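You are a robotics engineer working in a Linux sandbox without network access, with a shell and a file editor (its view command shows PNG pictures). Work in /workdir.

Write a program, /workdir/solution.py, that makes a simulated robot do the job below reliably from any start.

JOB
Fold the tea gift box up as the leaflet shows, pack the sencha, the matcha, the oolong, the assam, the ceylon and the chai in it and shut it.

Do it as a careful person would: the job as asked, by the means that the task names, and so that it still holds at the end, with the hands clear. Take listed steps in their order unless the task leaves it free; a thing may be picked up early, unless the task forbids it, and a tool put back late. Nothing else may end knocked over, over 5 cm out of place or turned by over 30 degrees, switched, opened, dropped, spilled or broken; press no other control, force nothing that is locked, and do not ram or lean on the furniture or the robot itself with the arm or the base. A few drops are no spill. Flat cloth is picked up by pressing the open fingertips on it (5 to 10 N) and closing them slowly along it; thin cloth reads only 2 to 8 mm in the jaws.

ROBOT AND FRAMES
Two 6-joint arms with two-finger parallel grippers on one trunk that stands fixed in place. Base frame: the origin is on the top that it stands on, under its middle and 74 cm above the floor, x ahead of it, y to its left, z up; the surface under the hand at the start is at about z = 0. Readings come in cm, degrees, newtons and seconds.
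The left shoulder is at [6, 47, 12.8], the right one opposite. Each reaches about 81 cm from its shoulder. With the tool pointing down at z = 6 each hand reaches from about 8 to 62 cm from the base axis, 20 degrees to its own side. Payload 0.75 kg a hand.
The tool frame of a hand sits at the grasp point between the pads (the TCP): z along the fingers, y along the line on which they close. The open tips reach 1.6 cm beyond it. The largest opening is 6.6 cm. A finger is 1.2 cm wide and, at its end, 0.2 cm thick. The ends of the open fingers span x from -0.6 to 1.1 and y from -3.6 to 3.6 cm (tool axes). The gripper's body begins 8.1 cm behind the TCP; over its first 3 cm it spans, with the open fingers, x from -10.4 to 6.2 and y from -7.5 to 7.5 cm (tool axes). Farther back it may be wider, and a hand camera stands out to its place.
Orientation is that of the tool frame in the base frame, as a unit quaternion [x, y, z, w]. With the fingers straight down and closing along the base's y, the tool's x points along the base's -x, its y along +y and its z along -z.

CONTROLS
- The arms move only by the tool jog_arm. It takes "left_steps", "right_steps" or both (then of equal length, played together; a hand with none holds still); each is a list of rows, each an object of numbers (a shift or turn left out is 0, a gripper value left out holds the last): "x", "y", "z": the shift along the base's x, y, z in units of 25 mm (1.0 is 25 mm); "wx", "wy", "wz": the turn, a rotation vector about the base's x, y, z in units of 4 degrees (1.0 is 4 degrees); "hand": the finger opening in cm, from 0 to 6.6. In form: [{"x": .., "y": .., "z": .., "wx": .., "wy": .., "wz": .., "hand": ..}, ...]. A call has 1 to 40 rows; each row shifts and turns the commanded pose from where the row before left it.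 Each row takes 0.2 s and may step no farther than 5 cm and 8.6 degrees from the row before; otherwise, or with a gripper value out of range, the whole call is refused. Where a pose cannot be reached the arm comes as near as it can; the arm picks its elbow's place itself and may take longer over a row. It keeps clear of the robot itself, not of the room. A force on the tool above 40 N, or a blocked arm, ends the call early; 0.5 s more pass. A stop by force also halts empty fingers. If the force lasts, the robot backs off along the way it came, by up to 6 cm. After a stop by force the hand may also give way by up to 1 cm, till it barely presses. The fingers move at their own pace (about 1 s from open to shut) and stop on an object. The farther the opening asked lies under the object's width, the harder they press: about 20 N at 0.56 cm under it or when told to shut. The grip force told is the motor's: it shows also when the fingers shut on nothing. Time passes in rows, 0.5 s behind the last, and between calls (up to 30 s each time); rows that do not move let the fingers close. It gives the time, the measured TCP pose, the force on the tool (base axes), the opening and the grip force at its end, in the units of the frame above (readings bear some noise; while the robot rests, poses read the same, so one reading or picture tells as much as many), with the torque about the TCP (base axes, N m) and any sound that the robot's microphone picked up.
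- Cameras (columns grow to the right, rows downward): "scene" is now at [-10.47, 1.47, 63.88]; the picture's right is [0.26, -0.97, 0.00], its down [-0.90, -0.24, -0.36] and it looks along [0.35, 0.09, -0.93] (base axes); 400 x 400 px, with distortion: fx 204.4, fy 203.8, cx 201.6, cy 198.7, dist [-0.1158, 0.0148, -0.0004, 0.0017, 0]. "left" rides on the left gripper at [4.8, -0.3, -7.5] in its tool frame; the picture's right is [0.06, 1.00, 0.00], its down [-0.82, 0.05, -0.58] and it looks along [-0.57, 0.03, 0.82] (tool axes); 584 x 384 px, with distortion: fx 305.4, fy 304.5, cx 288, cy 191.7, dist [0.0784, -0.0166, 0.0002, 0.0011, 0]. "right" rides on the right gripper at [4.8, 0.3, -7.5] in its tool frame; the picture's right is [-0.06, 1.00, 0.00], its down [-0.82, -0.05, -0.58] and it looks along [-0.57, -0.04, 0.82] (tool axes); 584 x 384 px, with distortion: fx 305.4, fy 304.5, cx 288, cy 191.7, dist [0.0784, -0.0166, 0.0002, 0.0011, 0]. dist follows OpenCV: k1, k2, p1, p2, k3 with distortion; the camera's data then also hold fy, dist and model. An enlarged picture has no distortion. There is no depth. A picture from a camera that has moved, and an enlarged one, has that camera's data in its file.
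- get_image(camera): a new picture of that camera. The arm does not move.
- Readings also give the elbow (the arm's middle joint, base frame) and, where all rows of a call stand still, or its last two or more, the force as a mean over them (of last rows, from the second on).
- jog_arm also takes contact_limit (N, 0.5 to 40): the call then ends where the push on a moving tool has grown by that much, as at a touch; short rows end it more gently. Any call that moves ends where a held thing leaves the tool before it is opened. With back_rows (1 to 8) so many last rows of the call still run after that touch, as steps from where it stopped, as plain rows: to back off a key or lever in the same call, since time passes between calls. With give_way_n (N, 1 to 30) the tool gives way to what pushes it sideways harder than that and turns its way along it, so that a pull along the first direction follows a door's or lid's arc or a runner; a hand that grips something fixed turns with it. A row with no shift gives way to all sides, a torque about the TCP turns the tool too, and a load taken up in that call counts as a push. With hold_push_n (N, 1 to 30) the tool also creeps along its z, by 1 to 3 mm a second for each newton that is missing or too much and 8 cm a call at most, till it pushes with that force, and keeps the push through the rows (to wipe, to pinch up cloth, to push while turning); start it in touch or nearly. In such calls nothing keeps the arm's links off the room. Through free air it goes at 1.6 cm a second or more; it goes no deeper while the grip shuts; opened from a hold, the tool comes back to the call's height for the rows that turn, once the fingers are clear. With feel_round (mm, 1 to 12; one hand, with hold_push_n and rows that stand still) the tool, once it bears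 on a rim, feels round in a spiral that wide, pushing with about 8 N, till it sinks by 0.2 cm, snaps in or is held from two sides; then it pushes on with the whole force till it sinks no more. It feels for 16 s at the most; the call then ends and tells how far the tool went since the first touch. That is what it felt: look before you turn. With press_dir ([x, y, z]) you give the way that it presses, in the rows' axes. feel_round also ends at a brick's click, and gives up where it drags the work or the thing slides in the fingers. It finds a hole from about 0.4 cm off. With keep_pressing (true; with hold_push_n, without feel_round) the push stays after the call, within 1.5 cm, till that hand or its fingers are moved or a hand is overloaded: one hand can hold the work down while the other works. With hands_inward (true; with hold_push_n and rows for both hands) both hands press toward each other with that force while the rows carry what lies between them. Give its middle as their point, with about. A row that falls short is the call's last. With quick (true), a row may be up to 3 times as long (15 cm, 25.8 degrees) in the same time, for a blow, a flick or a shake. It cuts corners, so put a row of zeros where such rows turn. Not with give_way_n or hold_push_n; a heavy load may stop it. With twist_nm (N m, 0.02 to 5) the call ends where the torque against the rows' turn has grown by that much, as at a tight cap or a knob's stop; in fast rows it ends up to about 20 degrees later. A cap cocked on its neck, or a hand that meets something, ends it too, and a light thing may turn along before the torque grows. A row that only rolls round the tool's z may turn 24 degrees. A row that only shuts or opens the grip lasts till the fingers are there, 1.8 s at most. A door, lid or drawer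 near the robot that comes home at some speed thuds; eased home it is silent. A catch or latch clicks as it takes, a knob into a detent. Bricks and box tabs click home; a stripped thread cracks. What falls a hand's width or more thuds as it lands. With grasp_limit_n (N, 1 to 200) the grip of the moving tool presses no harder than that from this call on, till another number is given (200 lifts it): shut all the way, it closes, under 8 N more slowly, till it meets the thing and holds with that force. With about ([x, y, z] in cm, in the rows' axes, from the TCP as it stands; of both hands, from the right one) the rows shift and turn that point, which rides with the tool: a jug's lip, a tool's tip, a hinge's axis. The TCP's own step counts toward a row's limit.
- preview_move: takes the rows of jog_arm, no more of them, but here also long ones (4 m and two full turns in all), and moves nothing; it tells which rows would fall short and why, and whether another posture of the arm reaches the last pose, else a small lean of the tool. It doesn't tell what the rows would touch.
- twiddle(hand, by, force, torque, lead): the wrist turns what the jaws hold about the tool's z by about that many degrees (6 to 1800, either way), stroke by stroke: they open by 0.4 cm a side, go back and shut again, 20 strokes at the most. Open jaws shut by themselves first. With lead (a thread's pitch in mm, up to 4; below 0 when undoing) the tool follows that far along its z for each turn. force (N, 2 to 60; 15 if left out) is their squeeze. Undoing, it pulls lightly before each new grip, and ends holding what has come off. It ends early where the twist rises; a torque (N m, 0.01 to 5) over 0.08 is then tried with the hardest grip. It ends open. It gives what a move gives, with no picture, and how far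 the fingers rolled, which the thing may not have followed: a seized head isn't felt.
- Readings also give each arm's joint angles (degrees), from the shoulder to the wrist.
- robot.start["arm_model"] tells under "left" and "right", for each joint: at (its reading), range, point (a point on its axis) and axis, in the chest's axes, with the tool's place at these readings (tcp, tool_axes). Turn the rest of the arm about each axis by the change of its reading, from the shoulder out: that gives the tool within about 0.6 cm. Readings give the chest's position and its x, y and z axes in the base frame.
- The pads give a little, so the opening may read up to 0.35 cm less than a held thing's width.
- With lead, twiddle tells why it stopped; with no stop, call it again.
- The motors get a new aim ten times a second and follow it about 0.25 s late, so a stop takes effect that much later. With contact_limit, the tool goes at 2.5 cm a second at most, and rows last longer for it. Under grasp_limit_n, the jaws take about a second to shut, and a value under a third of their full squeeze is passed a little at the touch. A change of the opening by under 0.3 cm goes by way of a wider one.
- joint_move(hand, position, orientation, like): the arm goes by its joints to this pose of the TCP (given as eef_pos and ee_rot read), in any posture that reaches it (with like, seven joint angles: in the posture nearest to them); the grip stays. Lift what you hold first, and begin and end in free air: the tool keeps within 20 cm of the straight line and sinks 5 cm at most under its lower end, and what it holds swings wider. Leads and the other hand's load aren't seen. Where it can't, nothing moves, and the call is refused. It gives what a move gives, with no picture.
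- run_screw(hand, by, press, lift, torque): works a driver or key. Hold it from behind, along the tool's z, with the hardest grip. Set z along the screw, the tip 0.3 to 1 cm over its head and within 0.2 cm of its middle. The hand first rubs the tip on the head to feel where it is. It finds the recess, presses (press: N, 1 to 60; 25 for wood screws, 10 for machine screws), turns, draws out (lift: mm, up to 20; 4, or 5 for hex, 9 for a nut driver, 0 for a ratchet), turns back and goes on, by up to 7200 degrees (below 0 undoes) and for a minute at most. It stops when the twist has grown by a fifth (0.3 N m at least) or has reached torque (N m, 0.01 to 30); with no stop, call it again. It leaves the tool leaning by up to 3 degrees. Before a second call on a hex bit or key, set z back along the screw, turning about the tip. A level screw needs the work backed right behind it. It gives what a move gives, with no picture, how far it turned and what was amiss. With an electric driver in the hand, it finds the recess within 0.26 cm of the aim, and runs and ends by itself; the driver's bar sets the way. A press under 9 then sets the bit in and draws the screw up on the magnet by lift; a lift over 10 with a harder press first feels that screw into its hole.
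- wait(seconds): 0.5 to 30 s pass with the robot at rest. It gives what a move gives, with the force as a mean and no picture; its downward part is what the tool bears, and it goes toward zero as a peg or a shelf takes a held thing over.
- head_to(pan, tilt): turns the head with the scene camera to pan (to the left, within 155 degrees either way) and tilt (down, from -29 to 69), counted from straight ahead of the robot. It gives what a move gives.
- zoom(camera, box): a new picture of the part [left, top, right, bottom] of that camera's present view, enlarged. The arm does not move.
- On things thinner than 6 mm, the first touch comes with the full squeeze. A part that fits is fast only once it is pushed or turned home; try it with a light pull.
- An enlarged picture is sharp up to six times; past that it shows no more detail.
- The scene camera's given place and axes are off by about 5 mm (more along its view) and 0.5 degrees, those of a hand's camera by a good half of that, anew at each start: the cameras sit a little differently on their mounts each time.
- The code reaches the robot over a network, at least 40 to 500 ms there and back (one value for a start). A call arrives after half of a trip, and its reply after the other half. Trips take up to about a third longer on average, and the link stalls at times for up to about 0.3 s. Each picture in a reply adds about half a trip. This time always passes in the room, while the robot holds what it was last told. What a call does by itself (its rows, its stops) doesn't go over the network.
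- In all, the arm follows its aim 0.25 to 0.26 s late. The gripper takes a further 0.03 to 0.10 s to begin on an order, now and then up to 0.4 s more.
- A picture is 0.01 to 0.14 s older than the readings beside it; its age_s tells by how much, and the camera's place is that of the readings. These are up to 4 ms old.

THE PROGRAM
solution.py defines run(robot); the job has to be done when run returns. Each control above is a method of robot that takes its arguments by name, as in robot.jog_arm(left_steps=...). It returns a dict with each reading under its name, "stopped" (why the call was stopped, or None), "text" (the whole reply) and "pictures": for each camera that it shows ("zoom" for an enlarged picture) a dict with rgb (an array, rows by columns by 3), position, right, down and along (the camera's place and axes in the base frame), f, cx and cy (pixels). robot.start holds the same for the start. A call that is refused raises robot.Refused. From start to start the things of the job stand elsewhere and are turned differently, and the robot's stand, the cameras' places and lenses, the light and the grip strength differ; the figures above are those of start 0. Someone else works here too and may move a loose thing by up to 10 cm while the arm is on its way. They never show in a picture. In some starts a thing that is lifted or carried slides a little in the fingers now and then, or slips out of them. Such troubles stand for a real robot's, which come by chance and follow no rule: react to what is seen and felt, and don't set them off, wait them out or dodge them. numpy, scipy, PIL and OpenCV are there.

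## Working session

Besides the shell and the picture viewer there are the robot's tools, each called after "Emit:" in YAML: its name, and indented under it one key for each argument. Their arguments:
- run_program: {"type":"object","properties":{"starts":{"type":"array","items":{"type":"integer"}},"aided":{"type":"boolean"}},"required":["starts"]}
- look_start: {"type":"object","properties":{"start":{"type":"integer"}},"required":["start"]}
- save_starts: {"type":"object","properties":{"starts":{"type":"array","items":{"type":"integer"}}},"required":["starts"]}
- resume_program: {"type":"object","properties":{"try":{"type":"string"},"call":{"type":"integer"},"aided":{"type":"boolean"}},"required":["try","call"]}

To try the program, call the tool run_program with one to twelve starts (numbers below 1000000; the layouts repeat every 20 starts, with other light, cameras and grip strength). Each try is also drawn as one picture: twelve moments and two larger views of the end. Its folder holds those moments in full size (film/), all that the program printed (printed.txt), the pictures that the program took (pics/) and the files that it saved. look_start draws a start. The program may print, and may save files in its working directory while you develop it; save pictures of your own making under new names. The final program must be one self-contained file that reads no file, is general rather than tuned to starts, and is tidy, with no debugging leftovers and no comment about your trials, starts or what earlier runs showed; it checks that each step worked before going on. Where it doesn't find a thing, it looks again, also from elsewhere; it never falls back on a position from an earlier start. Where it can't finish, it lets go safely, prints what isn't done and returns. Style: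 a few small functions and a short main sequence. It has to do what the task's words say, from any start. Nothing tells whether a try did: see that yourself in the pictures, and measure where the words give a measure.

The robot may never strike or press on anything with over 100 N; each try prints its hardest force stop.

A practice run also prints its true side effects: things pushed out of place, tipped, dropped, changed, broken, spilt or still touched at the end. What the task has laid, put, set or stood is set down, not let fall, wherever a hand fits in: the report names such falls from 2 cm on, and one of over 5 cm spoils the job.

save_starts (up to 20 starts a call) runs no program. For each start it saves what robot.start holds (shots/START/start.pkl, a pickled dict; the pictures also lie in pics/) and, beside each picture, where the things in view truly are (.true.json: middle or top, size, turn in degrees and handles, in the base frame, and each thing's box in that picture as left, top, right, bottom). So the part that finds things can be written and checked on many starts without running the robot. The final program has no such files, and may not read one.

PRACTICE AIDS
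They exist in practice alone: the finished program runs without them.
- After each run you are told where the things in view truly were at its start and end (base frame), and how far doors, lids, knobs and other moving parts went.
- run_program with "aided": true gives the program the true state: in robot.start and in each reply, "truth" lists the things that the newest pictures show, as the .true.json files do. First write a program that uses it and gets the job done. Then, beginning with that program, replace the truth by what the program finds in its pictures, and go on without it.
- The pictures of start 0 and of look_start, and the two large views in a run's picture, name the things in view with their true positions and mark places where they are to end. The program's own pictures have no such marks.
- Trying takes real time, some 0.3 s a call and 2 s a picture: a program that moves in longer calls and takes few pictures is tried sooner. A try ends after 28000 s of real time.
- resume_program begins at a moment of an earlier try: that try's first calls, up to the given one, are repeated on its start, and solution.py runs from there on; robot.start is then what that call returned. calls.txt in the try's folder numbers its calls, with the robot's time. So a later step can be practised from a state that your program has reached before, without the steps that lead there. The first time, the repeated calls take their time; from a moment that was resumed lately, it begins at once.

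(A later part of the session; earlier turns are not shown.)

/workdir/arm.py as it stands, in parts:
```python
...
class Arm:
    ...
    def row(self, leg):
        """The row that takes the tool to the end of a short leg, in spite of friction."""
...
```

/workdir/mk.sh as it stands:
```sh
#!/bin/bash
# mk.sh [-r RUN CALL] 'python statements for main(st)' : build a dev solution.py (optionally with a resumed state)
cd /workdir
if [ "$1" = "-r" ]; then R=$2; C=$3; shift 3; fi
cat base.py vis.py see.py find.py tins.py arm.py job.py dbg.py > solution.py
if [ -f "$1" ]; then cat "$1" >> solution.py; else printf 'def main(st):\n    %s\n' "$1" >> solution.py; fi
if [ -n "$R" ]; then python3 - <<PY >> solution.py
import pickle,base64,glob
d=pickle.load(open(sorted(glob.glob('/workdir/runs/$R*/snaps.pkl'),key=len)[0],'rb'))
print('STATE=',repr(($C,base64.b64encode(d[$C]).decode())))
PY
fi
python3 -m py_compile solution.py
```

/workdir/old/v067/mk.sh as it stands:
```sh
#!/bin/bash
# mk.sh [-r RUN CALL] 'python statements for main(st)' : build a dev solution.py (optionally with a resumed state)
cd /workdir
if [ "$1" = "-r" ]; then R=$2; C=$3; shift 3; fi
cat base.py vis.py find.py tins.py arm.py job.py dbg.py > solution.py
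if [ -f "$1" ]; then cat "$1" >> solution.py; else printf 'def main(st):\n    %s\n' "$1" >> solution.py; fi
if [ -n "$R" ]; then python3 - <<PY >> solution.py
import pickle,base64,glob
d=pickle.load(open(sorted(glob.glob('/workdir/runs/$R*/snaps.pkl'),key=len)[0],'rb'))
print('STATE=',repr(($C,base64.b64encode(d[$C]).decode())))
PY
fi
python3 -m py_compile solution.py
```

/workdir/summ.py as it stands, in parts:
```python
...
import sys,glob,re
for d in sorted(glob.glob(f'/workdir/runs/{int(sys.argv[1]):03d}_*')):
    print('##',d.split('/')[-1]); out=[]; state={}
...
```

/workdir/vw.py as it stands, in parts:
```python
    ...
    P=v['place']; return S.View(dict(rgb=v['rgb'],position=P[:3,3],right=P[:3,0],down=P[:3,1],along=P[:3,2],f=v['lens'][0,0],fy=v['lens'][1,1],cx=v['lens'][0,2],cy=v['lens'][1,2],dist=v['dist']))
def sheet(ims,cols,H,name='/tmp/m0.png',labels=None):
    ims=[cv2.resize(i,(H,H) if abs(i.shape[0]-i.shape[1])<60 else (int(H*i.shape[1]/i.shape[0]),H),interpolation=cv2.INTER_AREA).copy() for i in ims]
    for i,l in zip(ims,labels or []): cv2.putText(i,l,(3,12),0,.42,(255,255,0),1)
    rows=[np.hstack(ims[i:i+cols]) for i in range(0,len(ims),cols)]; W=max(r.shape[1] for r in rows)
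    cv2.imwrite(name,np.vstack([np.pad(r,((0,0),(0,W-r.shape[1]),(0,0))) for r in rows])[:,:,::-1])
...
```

```bash
cd /workdir; cat > chk.py <<'E'
"""chk.py RUN: sheet of the packed box, the shut box and its side view for each start -> /tmp/chk.png"""
import sys,glob,cv2,numpy as np
tiles=[]
for d in sorted(glob.glob(f'/workdir/runs/{int(sys.argv[1]):03d}_*')):
    P=sorted(glob.glob(d+'/pics/*.png'),key=lambda p:int(p.split('/')[-1].split('_')[0])); n=lambda p:int(p.split('/')[-1].split('_')[0])
    Z=[p for p in P if 'zoom' in p]; pairs=[a for a,b in zip(Z,Z[1:]) if n(b)-n(a)==1]
    pick=[pairs[-1] if pairs else Z[-1],Z[-1],[p for p in P if 'left' in p][-1]]; row=[]
    for p in pick:
        im=cv2.imread(p); h,w=im.shape[:2]
        if 'left' in p: im=im[:,w//2-h//2-40:w//2+h//2+40]
        im=cv2.resize(im,(250,250),interpolation=cv2.INTER_AREA); im=(255*np.clip(im/np.percentile(im,99),0,1)**.8).astype(np.uint8); row.append(im)
    t=np.hstack(row); cv2.putText(t,d.split('start')[-1],(4,18),0,.6,(0,255,255),2); tiles.append(t)
if len(tiles)%2: tiles.append(tiles[0]*0)
cv2.imwrite('/tmp/chk.png',np.vstack([np.hstack(tiles[i:i+2]) for i in range(0,len(tiles),2)]))
E
python3 chk.py 76; sed -n 1,330p runs/076_start100/calls.txt | awk '{printf "%s:%s:%s ", $1,$2,substr($4,1,4)}' | fold -w 230 | head -30
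```

```text
1:4.2:jog_ 2:4.3:zoom 3:6.4:jog_ 4:6.6:get_ 5:7.4:get_ 6:10.7:jog_ 7:10.9:get_ 8:11.8:get_ 9:14.8:jog_ 10:15.0:get_ 11:15.9:get_ 12:20.1:jog_ 13:21.0:jog_ 14:21.1:get_ 15:23.1:jog_ 16:25.2:jog_ 17:29.7:jog_ 18:32.2:jog_ 19:32.4:zo
om 20:36.1:jog_ 21:36.3:get_ 22:38.2:jog_ 23:40.3:jog_ 24:44.5:jog_ 25:46.9:jog_ 26:47.1:zoom 27:48.8:jog_ 28:49.0:get_ 29:53.3:jog_ 30:59.7:jog_ 31:61.4:jog_ 32:61.5:zoom 33:65.2:jog_ 34:66.5:jog_ 35:72.6:jog_ 36:73.0:zoom 37:73.
9:zoom 38:77.1:jog_ 39:78.6:jog_ 40:81.5:jog_ 41:83.6:jog_ 42:85.7:jog_ 43:88.4:jog_ 44:89.3:join 45:90.2:join 46:90.4:zoom 47:95.6:jog_ 48:95.8:zoom 49:99.0:jog_ 50:99.9:jog_ 51:100.8:jog_ 52:102.2:jog_ 53:108.0:jog_ 54:109.6:jog
_ 55:111.9:jog_ 56:112.1:zoom 57:116.3:jog_ 58:117.6:jog_ 59:120.3:jog_ 60:120.6:zoom 61:126.0:jog_ 62:131.3:jog_ 63:134.0:jog_ 64:138.1:jog_ 65:138.3:zoom 66:140.1:jog_ 67:142.2:jog_ 68:142.4:zoom 69:146.2:jog_ 70:147.1:jog_ 71:1
47.3:zoom 72:150.2:jog_ 73:151.0:jog_ 74:151.9:jog_ 75:153.4:jog_ 76:159.9:jog_ 77:161.7:jog_ 78:164.8:jog_ 79:165.0:zoom 80:170.1:jog_ 81:170.3:zoom 82:176.9:jog_ 83:179.2:jog_ 84:180.5:jog_ 85:189.3:jog_ 86:191.9:jog_ 87:195.4:j
og_ 88:195.6:zoom 89:200.2:jog_ 90:200.4:zoom 91:208.6:jog_ 92:210.9:jog_ 93:212.2:jog_ 94:221.0:jog_ 95:224.0:jog_ 96:227.1:jog_ 97:227.3:zoom 98:231.2:jog_ 99:232.5:jog_ 100:236.4:jog_ 101:237.3:jog_ 102:238.2:jog_ 103:239.7:jog
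_ 104:241.8:jog_ 105:243.9:jog_ 106:247.0:jog_ 107:252.0:jog_ 108:254.5:jog_ 109:262.5:jog_ 110:265.6:jog_ 111:265.8:zoom 112:269.7:jog_ 113:270.9:jog_ 114:272.0:jog_ 115:272.2:zoom 116:281.9:jog_ 117:285.0:jog_ 118:285.9:jog_ 119
:288.8:jog_ 120:290.6:jog_ 121:293.4:jog_ 122:293.5:zoom 123:297.2:jog_ 124:298.1:jog_ 125:298.9:jog_ 126:300.4:jog_ 127:303.1:jog_ 128:304.4:jog_ 129:307.5:jog_ 130:309.6:jog_ 131:312.7:jog_ 132:312.9:zoom 133:318.6:jog_ 134:319.
5:jog_ 135:320.4:jog_ 136:321.3:jog_ 137:329.6:jog_ 138:332.7:jog_ 139:332.9:zoom 140:338.2:jog_ 141:339.1:jog_ 142:340.0:jog_ 143:340.9:jog_ 144:349.2:jog_ 145:352.8:jog_ 146:353.1:zoom 147:357.9:jog_ 148:359.2:jog_ 149:361.9:jog
_ 150:362.8:jog_ 151:363.7:jog_ 152:365.3:jog_ 153:366.8:jog_ 154:375.6:jog_ 155:376.7:jog_ 156:380.0:jog_ 157:382.7:jog_ 158:382.9:zoom 159:388.6:jog_ 160:392.1:jog_ 161:393.4:jog_ 162:396.8:jog_ 163:400.1:jog_ 164:401.0:jog_ 165
:406.5:jog_ 166:408.2:jog_ 167:411.3:jog_ 168:411.5:zoom 169:415.4:jog_ 170:416.3:jog_ 171:418.0:jog_ 172:421.5:jog_ 173:428.6:jog_ 174:430.3:jog_ 175:433.0:jog_ 176:433.2:zoom 177:436.9:jog_ 178:437.8:jog_ 179:438.7:jog_ 180:440.
2:jog_ 181:444.1:jog_ 182:444.9:jog_ 183:452.1:jog_ 184:453.7:jog_ 185:456.9:jog_ 186:457.1:zoom 187:459.5:jog_ 188:459.7:zoom 189:460.6:zoom 190:461.3:prev 191:464.0:jog_ 192:464.2:get_ 193:465.6:jog_ 194:466.8:jog_ 195:468.7:jog
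_ 196:471.0:jog_ 197:472.3:jog_ 198:473.1:jog_ 199:474.0:jog_ 200:475.9:jog_ 201:478.0:jog_ 202:480.6:jog_ 203:480.8:zoom 204:482.1:zoom 205:482.9:prev 206:485.9:jog_ 207:486.1:get_ 208:488.3:jog_ 209:490.8:jog_ 210:493.1:jog_ 211
:494.0:join 212:494.9:join 213:495.8:jog_ 214:496.0:zoom 215:497.1:zoom 216:497.8:prev 217:500.2:jog_ 218:500.4:get_ 219:501.8:jog_ 220:503.1:jog_ 221:504.7:jog_ 222:507.4:jog_ 223:508.7:jog_ 224:509.6:jog_ 225:510.5:jog_ 226:512.
4:jog_ 227:514.3:jog_ 228:517.4:jog_ 229:517.6:zoom 230:518.9:zoom 231:519.5:prev 232:521.9:jog_ 233:522.1:get_ 234:523.5:jog_ 235:525.3:jog_ 236:527.0:jog_ 237:530.9:jog_ 238:532.1:jog_ 239:533.0:jog_ 240:533.9:jog_ 241:535.8:jog
_ 242:537.8:jog_ 243:542.1:jog_ 244:542.3:zoom 245:543.4:zoom 246:544.0:prev 247:546.5:jog_ 248:546.6:get_ 249:548.0:jog_ 250:549.8:jog_ 251:551.5:jog_ 252:555.4:jog_ 253:556.7:jog_ 254:557.6:jog_ 255:558.5:jog_ 256:560.3:jog_ 257
:562.2:jog_ 258:566.6:jog_ 259:566.9:zoom 260:567.8:zoom 261:568.6:prev 262:571.1:jog_ 263:571.3:get_ 264:572.7:jog_ 265:574.0:jog_ 266:575.6:jog_ 267:577.9:jog_ 268:579.2:jog_ 269:581.0:jog_ 270:583.1:jog_ 271:585.8:jog_ 272:586.
0:zoom 273:586.9:zoom 274:587.5:prev 275:590.0:jog_ 276:590.2:get_ 277:591.6:jog_ 278:593.4:jog_ 279:595.1:jog_ 280:597.5:jog_ 281:598.7:jog_ 282:599.6:jog_ 283:600.6:jog_ 284:602.5:jog_ 285:604.4:jog_ 286:607.5:jog_ 287:607.6:zoo
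m 288:608.6:zoom 289:612.0:jog_ 290:612.9:jog_ 291:613.8:jog_ 292:614.8:jog_ 293:615.7:jog_ 294:617.3:jog_ 295:624.5:jog_ 296:629.4:jog_ 297:631.1:jog_ 298:635.0:jog_ 299:635.9:jog_ 300:636.8:jog_ 301:638.6:jog_ 302:641.4:jog_ 303
:642.2:jog_ 304:643.1:jog_ 305:644.0:jog_ 306:645.7:jog_ 307:651.5:jog_ 308:653.1:jog_ 309:655.1:jog_ 310:658.4:jog_ 311:658.6:zoom 312:667.2:jog_ 313:667.4:get_ 314:671.2:jog_ 
```

View /tmp/chk.png

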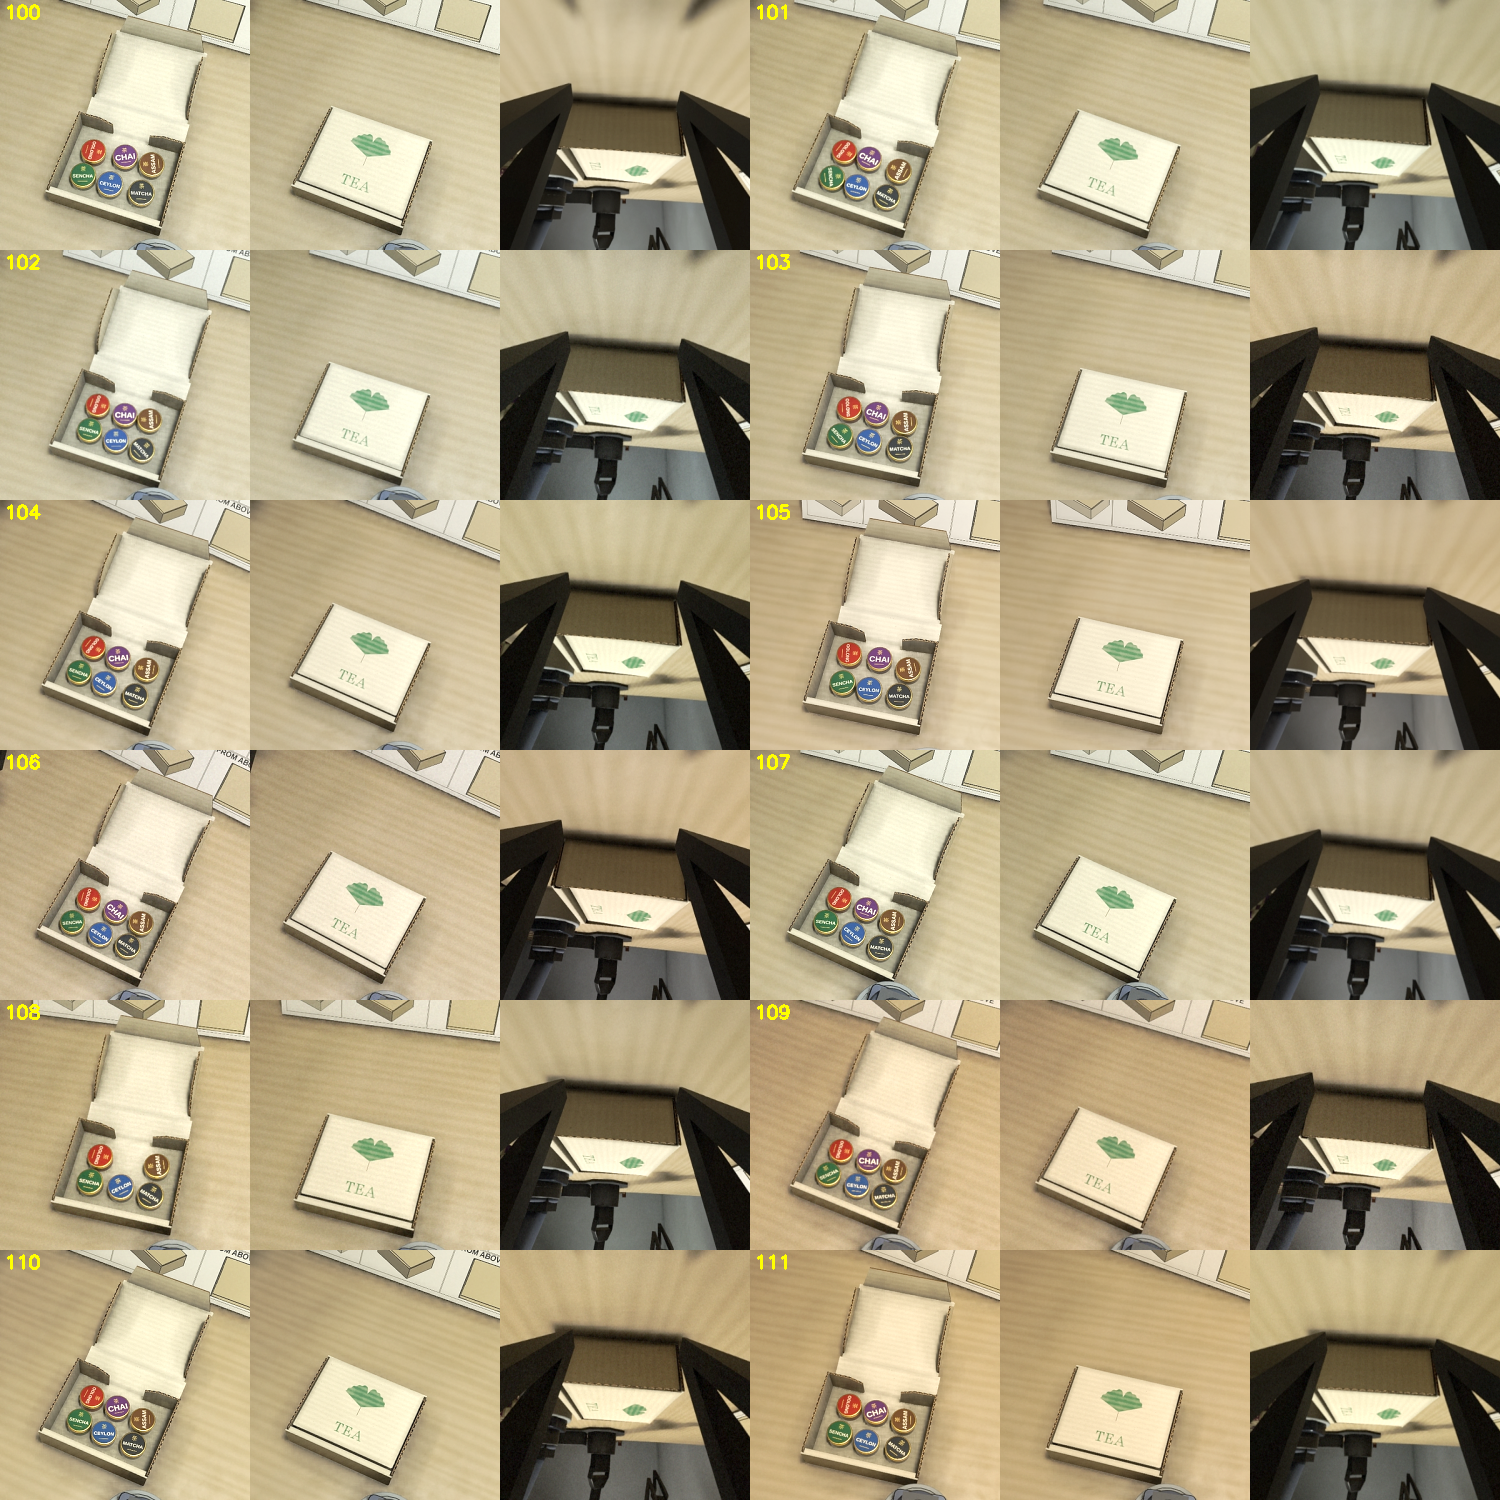

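```bash
cd /workdir; ls runs/076_start108/pics/*.png | xargs -n1 basename | sort -n | tail -12 | tr '\n' ' '; python3 - <<'E'
import glob,cv2,numpy as np
def sheet(ps,out,k=4):
    T=[]
    for p in ps:
        im=cv2.imread(p); h,w=im.shape[:2]; im=cv2.resize(im,(380,int(380*h/w))); im=np.pad(im,((0,max(0,380-im.shape[0])),(0,0),(0,0)))[:380]
        im=(255*np.clip(im/np.percentile(im,99),0,1)**.8).astype(np.uint8); cv2.putText(im,p.split('start')[1].replace('/pics/',' '),(4,18),0,.55,(0,255,255),2); T.append(im)
    while len(T)%k: T.append(T[0]*0)
    cv2.imwrite(out,np.vstack([np.hstack(T[i:i+k]) for i in range(0,len(T),k)]))
n=lambda p:int(p.split('/')[-1].split('_')[0])
A=sorted(glob.glob('/workdir/runs/076_start108/pics/*.png'),key=n)[-8:]
B=[p for p in sorted(glob.glob('/workdir/runs/076_start100/pics/*.png'),key=n) if 'zoom' in p][3:7]
sheet(A+B,'/tmp/m0.png')
E
```

```text
252_zoom.png 255_right.png 267_zoom.png 268_zoom.png 271_left.png 283_zoom.png 284_zoom.png 287_right.png 298_zoom.png 300_zoom.png 324_zoom.png 326_left.png 
```

View /tmp/m0.png

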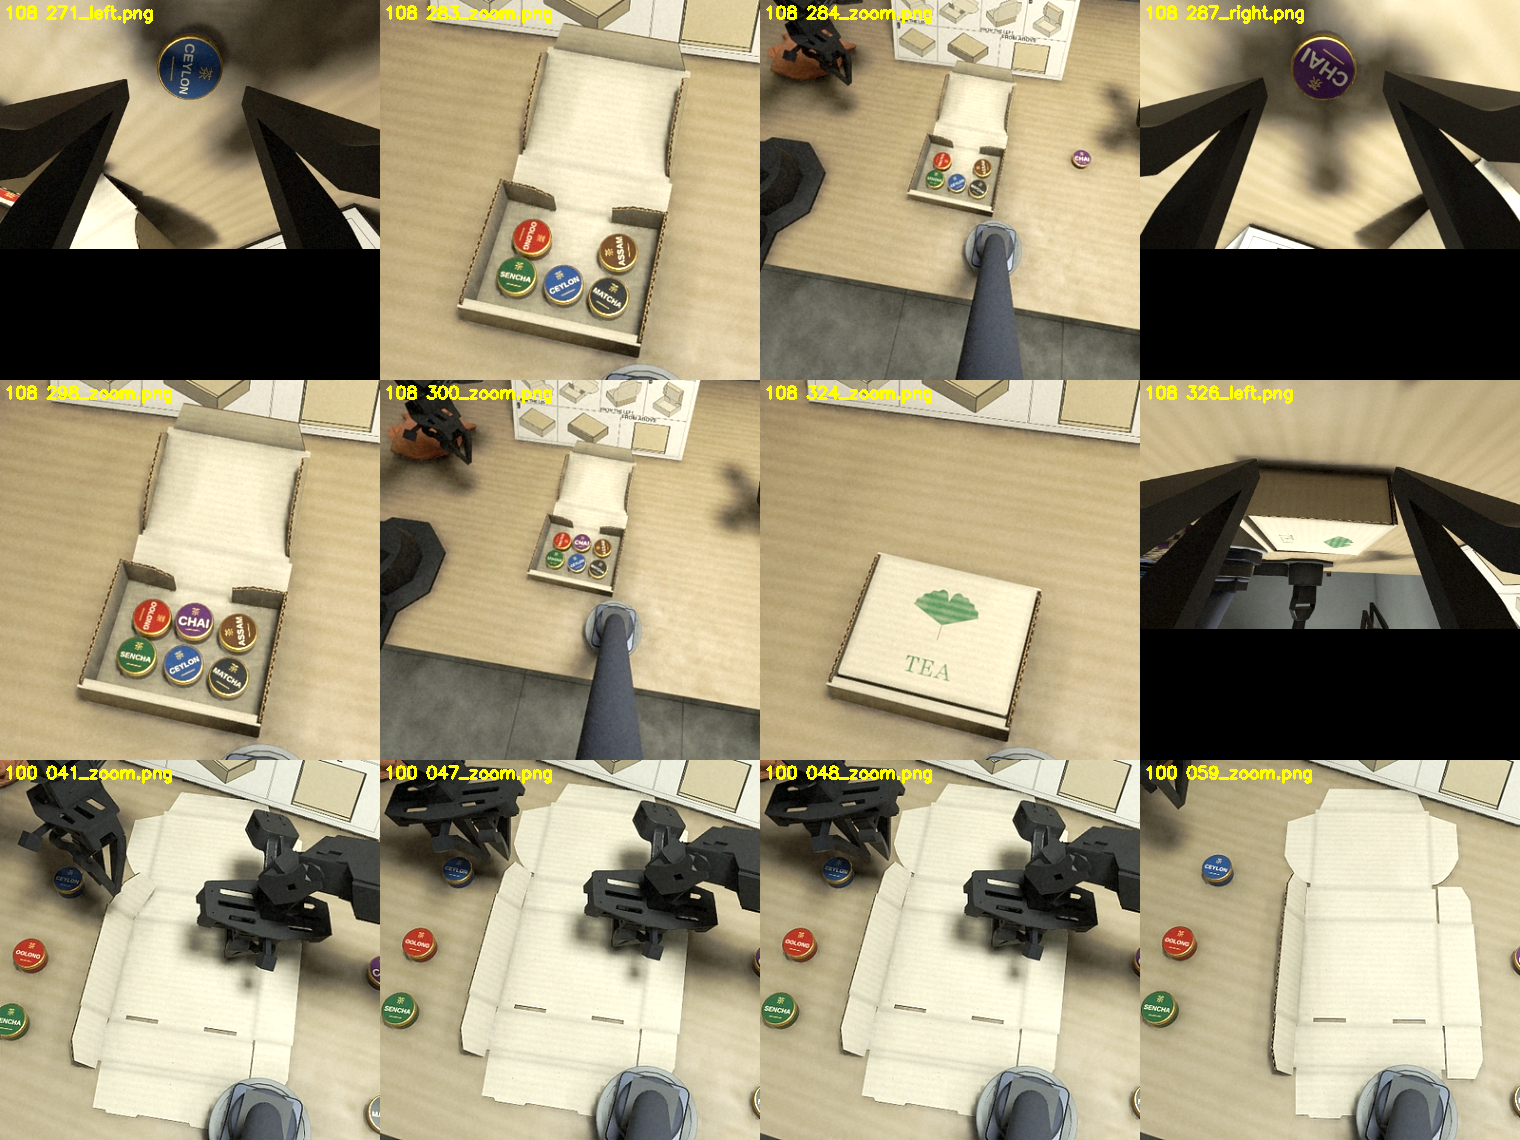

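```bash
cd /workdir; sed -i 's/if n(b)-n(a)==1\]/if n(b)-n(a)<=2]/' chk.py; cat e2.py; ./mk.sh e2.py
```

```text
def main(st):
    get_ready(st); fold_sides(st); fold_front(st); fold_back(st); pack_tins(st); shut_box(st)
```

Emit:
run_program:
  starts: [112,113,114,115,116,117,118,119,120,121,131,135]
  aided: true

```text
start 112: the program ran to its end; ended at 466 s after 191 calls; force stops 1, the hardest at 40 N; side effects: none; picture: runs/077_start112/film.png
truly, at the start (base frame, cm): tea gift box middle [16.9, 8.3, 0.2], turned -96.0 degrees; sencha middle [6.3, 29.7, 1.0], turned -136.0 degrees; tea gift box inside top [17.0, 8.3, 0.3], turned -96.0 degrees; matcha middle [6.0, -10.7, 1.0], turned -81.0 degrees; oolong middle [14.6, 30.6, 1.0], turned -64.0 degrees; assam middle [14.4, -9.8, 1.0], turned -93.0 degrees; ceylon middle [20.7, 26.5, 1.0], turned -86.0 degrees; chai middle [22.0, -12.4, 1.0], turned -82.0 degrees; tea gift box right back ear middle [24.5, -3.0, 0.2], turned to 0.0 degrees (shut 90.0, open 0.0); tea gift box right lid wing middle [33.3, -3.0, 0.2], turned to 0.0 degrees (shut 90.0, open 0.0); tea gift box back wall middle [25.7, 7.3, 0.2], turned to 0.0 degrees (shut 90.0, open 0.0); tea gift box lid middle [34.1, 6.3, 0.2], turned to 0.0 degrees (shut 90.0, open 0.0); orange t-shirt middle [41.0, 52.3, 2.2], its own corners (two of the hem, then the upper outer ends) [[38.7, 57.3, 0.3], [41.6, 51.9, 0.2], [34.8, 49.1, 0.1], [52.5, 56.7, 0.2]], the middle of its top edge [44.5, 47.8, 0.2], 22% lying open; tea gift box right side middle [15.7, -2.1, 0.2], turned to -0.0 degrees (shut 90.0, open 0.0); tea gift box lid flap middle [42.0, 5.4, 0.2], turned to -0.1 degrees (shut 90.0, open 0.0); box leaflet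 middle [52.8, 4.2, 13.4], turned -96.0 degrees
truly, at the end (base frame, cm): tea gift box middle [14.1, 10.7, 0.2], turned -86.0 degrees; sencha middle [6.4, 31.2, 1.0], turned -137.0 degrees; tea gift box inside top [14.3, 10.8, 0.3], turned -86.0 degrees; matcha middle [6.0, -10.7, 1.0], turned -81.0 degrees; oolong middle [14.6, 30.6, 1.0], turned -64.0 degrees; assam middle [14.4, -9.8, 1.0], turned -93.0 degrees; ceylon middle [20.7, 26.5, 1.0], turned -86.0 degrees; chai middle [22.0, -12.4, 1.0], turned -82.0 degrees; tea gift box left lid wing middle [30.7, 21.2, 2.9], turned to 1.4 degrees (shut 90.0, open 0.0); tea gift box left back ear middle [19.9, 16.8, 2.4], turned to 92.5 degrees (shut 90.0, open 0.0); tea gift box left side middle [13.6, 18.9, 2.4], turned to 89.0 degrees (shut 90.0, open 0.0); tea gift box lid middle [31.1, 11.9, 2.8], turned to -0.0 degrees (shut 90.0, open 0.0); orange t-shirt middle [41.0, 52.3, 2.2], its own corners (two of the hem, then the upper outer ends) [[38.7, 57.3, 0.3], [41.6, 51.9, 0.2], [34.8, 49.1, 0.1], [52.5, 56.7, 0.2]], the middle of its top edge [44.5, 47.8, 0.2], 22% lying open; tea gift box lid flap middle [37.3, 12.3, 6.1], turned to 67.0 degrees (shut 90.0, open 0.0); tea gift box back wall middle [23.0, 11.3, 0.7], turned to 14.4 degrees (shut 90.0, open 0.0); tea gift box right lid wing middle [31.7, 3.0, 4.0], turned to 43.1 degrees (shut 90.0, open 0.0)
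truly, parts that move: tea gift box right back ear turns from 90 (shut) to 0 (open) degrees: 0 at the start, -15.9 to 93.9 on the way, 92.9 at the end; tea gift box right lid wing turns from 90 (shut) to 0 (open) degrees: 0 at the start, 0 to 77.2 on the way, 43.1 at the end; tea gift box back wall turns from 90 (shut) to 0 (open) degrees: 0 at the start, -2.4 to 38.9 on the way, 14.4 at the end; tea gift box lid turns from 90 (shut) to 0 (open) degrees: 0 at the start, -1 to 6.3 on the way, -0 at the end; tea gift box right side turns from 90 (shut) to 0 (open) degrees: -0 at the start, -0 to 141.9 on the way, 89 at the end; tea gift box lid flap turns from 90 (shut) to 0 (open) degrees: -0.1 at the start, -0.1 to 121.2 on the way, 67 at the end; tea gift box left side turns from 90 (shut) to 0 (open) degrees: -0 at the start, -0 to 149.1 on the way, 89 at the end; tea gift box left front ear turns from 90 (shut) to 0 (open) degrees: -0 at the start, -38.1 to 115.1 on the way, 89.6 at the end

start 113: the program ran to its end; ended at 636 s after 289 calls; force stops 0; side effects: none; picture: runs/077_start113/film.png
truly, at the start (base frame, cm): tea gift box middle [16.5, 4.8, 0.2], turned -97.0 degrees; sencha middle [5.3, 27.3, 1.0], turned -110.0 degrees; tea gift box inside top [16.6, 4.8, 0.3], turned -97.0 degrees; matcha middle [2.6, -10.8, 1.0], turned -93.0 degrees; oolong middle [12.5, 29.1, 1.0], turned -69.0 degrees; assam middle [10.7, -16.1, 1.0], turned -100.0 degrees; ceylon middle [19.4, 29.3, 1.0], turned -93.0 degrees; chai middle [24.0, -14.8, 1.0], turned -103.0 degrees; tea gift box back wall middle [25.3, 3.8, 0.2], turned to 0.0 degrees (shut 90.0, open 0.0); tea gift box lid middle [33.7, 2.7, 0.2], turned to 0.0 degrees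 (shut 90.0, open 0.0); tea gift box right lid wing middle [32.8, -6.6, 0.2], turned to 0.0 degrees (shut 90.0, open 0.0); tea gift box right back ear middle [24.0, -6.6, 0.2], turned to 0.0 degrees (shut 90.0, open 0.0); tea gift box lid flap middle [41.5, 1.8, 0.2], turned to -0.1 degrees (shut 90.0, open 0.0); tea gift box left lid wing middle [35.1, 12.0, 0.2], turned to 0.0 degrees (shut 90.0, open 0.0); tea gift box left back ear middle [26.5, 14.1, 0.2], turned to 0.0 degrees (shut 90.0, open 0.0); tea gift box right side middle [15.2, -5.5, 0.2], turned to -0.0 degrees (shut 90.0, open 0.0)
truly, at the end (base frame, cm): tea gift box middle [12.7, 10.1, 0.2], turned -92.0 degrees; tea gift box inside top [12.9, 10.0, 0.3], turned -92.0 degrees; tea gift box left lid wing middle [13.5, 17.8, 2.7], turned to 89.2 degrees (shut 90.0, open 0.0); tea gift box left side middle [13.0, 18.2, 2.4], turned to 89.7 degrees (shut 90.0, open 0.0); tea gift box left back ear middle [19.2, 15.4, 2.4], turned to 90.2 degrees (shut 90.0, open 0.0); orange t-shirt middle [41.0, 52.3, 2.2], its own corners (two of the hem, then the upper outer ends) [[38.7, 57.3, 0.3], [41.6, 51.9, 0.2], [34.8, 49.1, 0.1], [52.5, 56.7, 0.2]], the middle of its top edge [44.5, 47.8, 0.2], 22% lying open; tea gift box back wall middle [19.4, 9.8, 2.4], turned to 87.4 degrees (shut 90.0, open 0.0); tea gift box lid middle [13.4, 10.0, 4.4], turned to 95.0 degrees (shut 90.0, open 0.0); tea gift box right side middle [12.4, 1.9, 2.4], turned to 89.7 degrees (shut 90.0, open 0.0); tea gift box right back ear middle [18.8, 4.2, 2.4], turned to 90.0 degrees (shut 90.0, open 0.0); tea gift box right lid wing middle [12.9, 2.5, 2.7], turned to 95.5 degrees (shut 90.0, open 0.0); tea gift box wall top middle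 [6.3, 10.3, 4.7], turned to 86.1 degrees (shut 90.0, open 0.0); tea gift box lid flap middle [7.2, 10.3, 2.3], turned to 84.6 degrees (shut 90.0, open 0.0); tea gift box inner wall middle [6.7, 10.3, 2.5], turned to 93.0 degrees (shut 90.0, open 0.0); tea gift box front wall middle [6.0, 10.3, 2.4], turned to 89.4 degrees (shut 90.0, open 0.0); teal shorts middle [16.4, 70.5, 1.8], its own corners (two of the hem, then the upper outer ends) [[10.8, 71.4, 0.1], [20.5, 72.1, 0.1], [27.8, 71.3, 0.2], [20.8, 67.9, 0.1]], the middle of its top edge [28.2, 65.2, 0.6], 41% lying open
truly, parts that move: tea gift box back wall turns from 90 (shut) to 0 (open) degrees: 0 at the start, -3 to 90.6 on the way, 87.4 at the end; tea gift box lid turns from 90 (shut) to 0 (open) degrees: 0 at the start, -0.5 to 95 on the way, 95 at the end; tea gift box right lid wing turns from 90 (shut) to 0 (open) degrees: 0 at the start, 0 to 172 on the way, 95.5 at the end; tea gift box right back ear turns from 90 (shut) to 0 (open) degrees: 0 at the start, -24.1 to 94.6 on the way, 90 at the end; tea gift box lid flap turns from 90 (shut) to 0 (open) degrees: -0.1 at the start, -0.1 to 115.7 on the way, 84.6 at the end; tea gift box left lid wing turns from 90 (shut) to 0 (open) degrees: 0 at the start, 0 to 160.5 on the way, 89.2 at the end; tea gift box left back ear turns from 90 (shut) to 0 (open) degrees: 0 at the start, -34.9 to 94 on the way, 90.2 at the end; tea gift box right side turns from 90 (shut) to 0 (open) degrees: -0 at the start, -0 to 144.9 on the way, 89.7 at the end

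start 114: the program ran to its end; ended at 619 s after 282 calls; force stops 0; side effects: none; picture: runs/077_start114/film.png
truly, at the start (base frame, cm): tea gift box middle [16.9, 9.9, 0.2], turned -91.0 degrees; sencha middle [2.6, 27.0, 1.0], turned -78.0 degrees; tea gift box inside top [17.1, 9.9, 0.3], turned -91.0 degrees; matcha middle [3.1, -9.6, 1.0], turned -95.0 degrees; oolong middle [12.0, 29.4, 1.0], turned -89.0 degrees; assam middle [13.9, -14.5, 1.0], turned -84.0 degrees; ceylon middle [21.6, 30.4, 1.0], turned -107.0 degrees; chai middle [22.4, -12.3, 1.0], turned -114.0 degrees; orange t-shirt middle [41.0, 52.3, 2.2], its own corners (two of the hem, then the upper outer ends) [[38.7, 57.3, 0.3], [41.6, 51.9, 0.2], [34.8, 49.1, 0.1], [52.5, 56.7, 0.2]], the middle of its top edge [44.5, 47.8, 0.2], 22% lying open; tea gift box left lid wing middle [34.6, 19.1, 0.2], turned to 0.0 degrees (shut 90.0, open 0.0); tea gift box left back ear middle [25.9, 20.2, 0.2], turned to 0.0 degrees (shut 90.0, open 0.0); tea gift box left side middle [17.0, 20.4, 0.2], turned to -0.0 degrees (shut 90.0, open 0.0); teal shorts middle [16.4, 70.5, 1.8], its own corners (two of the hem, then the upper outer ends) [[10.8, 71.4, 0.1], [20.5, 72.1, 0.1], [27.8, 71.3, 0.2], [20.8, 67.9, 0.1]], the middle of its top edge [28.2, 65.2, 0.6], 41% lying open
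truly, at the end (base frame, cm): tea gift box middle [12.6, 8.7, 0.2], turned -94.0 degrees; tea gift box inside top [12.8, 8.7, 0.3], turned -94.0 degrees; tea gift box left side middle [13.2, 16.9, 2.4], turned to 89.5 degrees (shut 90.0, open 0.0); tea gift box left back ear middle [19.3, 13.9, 2.4], turned to 89.4 degrees (shut 90.0, open 0.0); tea gift box left lid wing middle [13.6, 16.2, 2.8], turned to 96.1 degrees (shut 90.0, open 0.0); orange t-shirt middle [41.0, 52.3, 2.2], its own corners (two of the hem, then the upper outer ends) [[38.7, 57.3, 0.3], [41.6, 51.9, 0.2], [34.8, 49.1, 0.1], [52.5, 56.7, 0.2]], the middle of its top edge [44.5, 47.8, 0.2], 22% lying open; tea gift box back wall middle [19.4, 8.3, 2.4], turned to 87.4 degrees (shut 90.0, open 0.0); tea gift box lid middle [13.3, 8.7, 4.5], turned to 94.4 degrees (shut 90.0, open 0.0); tea gift box right back ear middle [18.6, 2.7, 2.4], turned to 89.4 degrees (shut 90.0, open 0.0); tea gift box right side middle [12.1, 0.6, 2.4], turned to 89.5 degrees (shut 90.0, open 0.0); tea gift box right lid wing middle [12.6, 1.2, 2.8], turned to 96.2 degrees (shut 90.0, open 0.0); tea gift box wall top middle [6.3, 9.1, 4.7], turned to 86.0 degrees (shut 90.0, open 0.0); tea gift box lid flap middle [7.1, 9.1, 2.5], turned to 85.3 degrees (shut 90.0, open 0.0); tea gift box inner wall middle [6.7, 9.1, 2.5], turned to 93.0 degrees (shut 90.0, open 0.0); tea gift box front wall middle [6.0, 9.1, 2.4], turned to 89.4 degrees (shut 90.0, open 0.0); box leaflet middle [52.0, 11.1, 13.3], turned -93.0 degrees
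truly, parts that move: tea gift box left lid wing turns from 90 (shut) to 0 (open) degrees: 0 at the start, 0 to 172 on the way, 96.1 at the end; tea gift box left back ear turns from 90 (shut) to 0 (open) degrees: 0 at the start, -38.3 to 94.9 on the way, 89.4 at the end; tea gift box left side turns from 90 (shut) to 0 (open) degrees: -0 at the start, -0 to 149.2 on the way, 89.5 at the end; tea gift box right side turns from 90 (shut) to 0 (open) degrees: -0 at the start, -0 to 139 on the way, 89.5 at the end; tea gift box right front ear turns from 90 (shut) to 0 (open) degrees: -0 at the start, -9.6 to 104.4 on the way, 89.6 at the end; tea gift box left front ear turns from 90 (shut) to 0 (open) degrees: -0 at the start, -38.4 to 115 on the way, 89.6 at the end; tea gift box right back ear turns from 90 (shut) to 0 (open) degrees: 0 at the start, -9.5 to 94.6 on the way, 89.4 at the end; tea gift box front wall turns from 90 (shut) to 0 (open) degrees: -0 at the start, -0 to 90.5 on the way, 89.4 at the end

start 115: the program ran to its end; ended at 545 s after 673 calls; force stops 0; side effects: none; picture: runs/077_start115/film.png
truly, at the start (base frame, cm): tea gift box middle [16.7, 6.9, 0.2], turned -81.0 degrees; sencha middle [6.7, 29.8, 1.0], turned -87.0 degrees; tea gift box inside top [16.9, 7.0, 0.3], turned -81.0 degrees; matcha middle [3.1, -14.5, 1.0], turned -75.0 degrees; oolong middle [12.9, 30.8, 1.0], turned -99.0 degrees; assam middle [14.2, -16.1, 1.0], turned -87.0 degrees; ceylon middle [23.2, 27.3, 1.0], turned -66.0 degrees; chai middle [23.3, -11.9, 1.0], turned -90.0 degrees; orange t-shirt middle [41.0, 52.3, 2.2], its own corners (two of the hem, then the upper outer ends) [[38.7, 57.3, 0.3], [41.6, 51.9, 0.2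], [34.8, 49.1, 0.1], [52.5, 56.7, 0.2]], the middle of its top edge [44.5, 47.8, 0.2], 22% lying open; tea gift box left lid wing middle [32.6, 19.0, 0.2], turned to 0.0 degrees (shut 90.0, open 0.0); tea gift box left back ear middle [23.8, 18.6, 0.2], turned to 0.0 degrees (shut 90.0, open 0.0); teal shorts middle [16.4, 70.5, 1.8], its own corners (two of the hem, then the upper outer ends) [[10.8, 71.4, 0.1], [20.5, 72.1, 0.1], [27.8, 71.3, 0.2], [20.8, 67.9, 0.1]], the middle of its top edge [28.2, 65.2, 0.6], 41% lying open; tea gift box left side middle [15.1, 17.2, 0.2], turned to -0.0 degrees (shut 90.0, open 0.0); box leaflet middle [52.5, 12.7, 13.4], turned -81.0 degrees; tea gift box lid middle [33.9, 9.7, 0.2], turned to 0.0 degrees (shut 90.0, open 0.0); tea gift box lid flap middle [41.7, 11.0, 0.2], turned to -0.1 degrees (shut 90.0, open 0.0)
truly, at the end (base frame, cm): tea gift box middle [12.5, 10.2, 0.2], turned -94.0 degrees; sencha middle [6.4, 38.9, 1.0], turned -85.0 degrees; tea gift box inside top [12.7, 10.2, 0.3], turned -94.0 degrees; matcha middle [3.1, -14.5, 1.0], turned -75.0 degrees; oolong middle [12.9, 30.8, 1.0], turned -99.0 degrees; assam middle [14.2, -16.1, 1.0], turned -87.0 degrees; ceylon middle [23.2, 27.3, 1.0], turned -66.0 degrees; chai middle [23.3, -11.9, 1.0], turned -90.0 degrees; tea gift box left lid wing middle [29.8, 16.6, 4.8], turned to 90.7 degrees (shut 90.0, open 0.0); tea gift box left side middle [13.1, 18.4, 2.4], turned to 88.9 degrees (shut 90.0, open 0.0); tea gift box left back ear middle [19.1, 15.4, 2.4], turned to 92.9 degrees (shut 90.0, open 0.0); orange t-shirt middle [41.0, 52.3, 2.2], its own corners (two of the hem, then the upper outer ends) [[38.7, 57.3, 0.3], [41.6, 51.9, 0.2], [34.8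, 49.1, 0.1], [52.5, 56.7, 0.2]], the middle of its top edge [44.5, 47.8, 0.2], 22% lying open; tea gift box right lid wing middle [28.6, 1.5, 4.8], turned to 96.2 degrees (shut 90.0, open 0.0); tea gift box lid middle [29.4, 9.0, 3.1], turned to 0.0 degrees (shut 90.0, open 0.0); tea gift box back wall middle [21.3, 9.6, 0.8], turned to 16.2 degrees (shut 90.0, open 0.0); tea gift box lid flap middle [35.5, 8.5, 6.6], turned to 66.1 degrees (shut 90.0, open 0.0)
truly, parts that move: tea gift box left lid wing turns from 90 (shut) to 0 (open) degrees: 0 at the start, 0 to 162.2 on the way, 90.7 at the end; tea gift box left back ear turns from 90 (shut) to 0 (open) degrees: 0 at the start, -19.3 to 94.1 on the way, 92.9 at the end; tea gift box left side turns from 90 (shut) to 0 (open) degrees: -0 at the start, -0 to 142.7 on the way, 88.9 at the end; tea gift box lid turns from 90 (shut) to 0 (open) degrees: 0 at the start, -0.4 to 8.7 on the way, 0 at the end; tea gift box lid flap turns from 90 (shut) to 0 (open) degrees: -0.1 at the start, -0.1 to 119.8 on the way, 66.1 at the end; tea gift box right side turns from 90 (shut) to 0 (open) degrees: -0 at the start, -0 to 141.4 on the way, 88.9 at the end; tea gift box right front ear turns from 90 (shut) to 0 (open) degrees: -0 at the start, -14.5 to 104.1 on the way, 89.6 at the end; tea gift box left front ear turns from 90 (shut) to 0 (open) degrees: -0 at the start, -18.2 to 131.9 on the way, 89.6 at the end

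start 116: the program ran to its end; ended at 603 s after 290 calls; force stops 0; side effects: none; picture: runs/077_start116/film.png
truly, at the start (base frame, cm): tea gift box middle [17.1, 9.4, 0.2], turned -94.0 degrees; sencha middle [7.4, 27.8, 1.0], turned -94.0 degrees; tea gift box inside top [17.3, 9.3, 0.3], turned -94.0 degrees; matcha middle [3.7, -16.4, 1.0], turned -121.0 degrees; oolong middle [13.0, 26.1, 1.0], turned -92.0 degrees; assam middle [14.3, -10.9, 1.0], turned -114.0 degrees; ceylon middle [22.3, 29.2, 1.0], turned -103.0 degrees; chai middle [24.1, -11.7, 1.0], turned -109.0 degrees; tea gift box right back ear middle [25.2, -1.7, 0.2], turned to 0.0 degrees (shut 90.0, open 0.0); tea gift box right lid wing middle [33.9, -1.4, 0.2], turned to 0.0 degrees (shut 90.0, open 0.0); tea gift box back wall middle [26.0, 8.7, 0.2], turned to 0.0 degrees (shut 90.0, open 0.0); tea gift box lid middle [34.4, 8.0, 0.2], turned to 0.0 degrees (shut 90.0, open 0.0); tea gift box right side middle [16.3, -1.0, 0.2], turned to -0.0 degrees (shut 90.0, open 0.0); tea gift box lid flap middle [42.3, 7.4, 0.2], turned to -0.1 degrees (shut 90.0, open 0.0); box leaflet middle [53.2, 6.5, 13.4], turned -94.0 degrees; tea gift box left lid wing middle [35.4, 17.3, 0.2], turned to 0.0 degrees (shut 90.0, open 0.0)
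truly, at the end (base frame, cm): tea gift box middle [12.1, 9.0, 0.2], turned -92.0 degrees; tea gift box inside top [12.2, 9.0, 0.3], turned -92.0 degrees; tea gift box left back ear middle [18.6, 14.4, 2.4], turned to 90.0 degrees (shut 90.0, open 0.0); tea gift box left lid wing middle [12.8, 16.7, 2.7], turned to 89.7 degrees (shut 90.0, open 0.0); tea gift box left side middle [12.3, 17.2, 2.4], turned to 89.7 degrees (shut 90.0, open 0.0); orange t-shirt middle [41.0, 52.3, 2.2], its own corners (two of the hem, then the upper outer ends) [[38.7, 57.3, 0.3], [41.6, 51.9, 0.2], [34.8, 49.1, 0.1], [52.5, 56.7, 0.2]], the middle of its top edge [44.5, 47.8, 0.2], 22% lying open; tea gift box back wall middle [18.8, 8.8, 2.4], turned to 87.4 degrees (shut 90.0, open 0.0); tea gift box lid middle [12.8, 9.0, 4.4], turned to 95.0 degrees (shut 90.0, open 0.0); tea gift box right back ear middle [18.2, 3.2, 2.4], turned to 89.7 degrees (shut 90.0, open 0.0); tea gift box right side middle [11.8, 0.9, 2.4], turned to 89.7 degrees (shut 90.0, open 0.0); tea gift box right lid wing middle [12.3, 1.5, 2.7], turned to 95.7 degrees (shut 90.0, open 0.0); tea gift box wall top middle [5.7, 9.2, 4.7], turned to 84.6 degrees (shut 90.0, open 0.0); tea gift box lid flap middle [6.6, 9.2, 2.3], turned to 84.6 degrees (shut 90.0, open 0.0); tea gift box inner wall middle [6.1, 9.2, 2.5], turned to 94.5 degrees (shut 90.0, open 0.0); tea gift box front wall middle [5.4, 9.2, 2.4], turned to 89.4 degrees (shut 90.0, open 0.0); box leaflet middle [52.3, 8.8, 13.3], turned -98.0 degrees
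truly, parts that move: tea gift box right back ear turns from 90 (shut) to 0 (open) degrees: 0 at the start, -21 to 94 on the way, 89.7 at the end; tea gift box right lid wing turns from 90 (shut) to 0 (open) degrees: 0 at the start, 0 to 172 on the way, 95.7 at the end; tea gift box back wall turns from 90 (shut) to 0 (open) degrees: 0 at the start, -2.9 to 90.7 on the way, 87.4 at the end; tea gift box lid turns from 90 (shut) to 0 (open) degrees: 0 at the start, -0.5 to 95 on the way, 95 at the end; tea gift box right side turns from 90 (shut) to 0 (open) degrees: -0 at the start, -0 to 143.8 on the way, 89.7 at the end; tea gift box lid flap turns from 90 (shut) to 0 (open) degrees: -0.1 at the start, -0.1 to 112.9 on the way, 84.6 at the end; tea gift box left lid wing turns from 90 (shut) to 0 (open) degrees: 0 at the start, 0 to 161.8 on the way, 89.7 at the end; tea gift box left side turns from 90 (shut) to 0 (open) degrees: -0 at the start, -0 to 147.7 on the way, 89.7 at the end

start 117: the program ran to its end; ended at 603 s after 287 calls; force stops 0; side effects: none; picture: runs/077_start117/film.png
truly, at the start (base frame, cm): tea gift box middle [17.0, 3.1, 0.2], turned -85.0 degrees; sencha middle [6.6, 30.2, 1.0], turned -122.0 degrees; tea gift box inside top [17.2, 3.2, 0.3], turned -85.0 degrees; matcha middle [3.5, -13.8, 1.0], turned -94.0 degrees; oolong middle [15.3, 30.8, 1.0], turned -103.0 degrees; assam middle [10.5, -14.8, 1.0], turned -95.0 degrees; ceylon middle [22.1, 26.4, 1.0], turned -85.0 degrees; chai middle [19.9, -14.0, 1.0], turned -94.0 degrees; tea gift box right back ear middle [26.7, -6.5, 0.2], turned to 0.0 degrees (shut 90.0, open 0.0); tea gift box right lid wing middle [35.3, -4.8, 0.2], turned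 to 0.0 degrees (shut 90.0, open 0.0); tea gift box back wall middle [25.9, 3.9, 0.2], turned to 0.0 degrees (shut 90.0, open 0.0); tea gift box lid middle [34.3, 4.6, 0.2], turned to 0.0 degrees (shut 90.0, open 0.0); tea gift box right side middle [17.9, -7.2, 0.2], turned to -0.0 degrees (shut 90.0, open 0.0); tea gift box left lid wing middle [33.8, 13.9, 0.2], turned to 0.0 degrees (shut 90.0, open 0.0); tea gift box left back ear middle [25.0, 14.2, 0.2], turned to 0.0 degrees (shut 90.0, open 0.0); tea gift box lid flap middle [42.2, 5.2, 0.2], turned to -0.1 degrees (shut 90.0, open 0.0)
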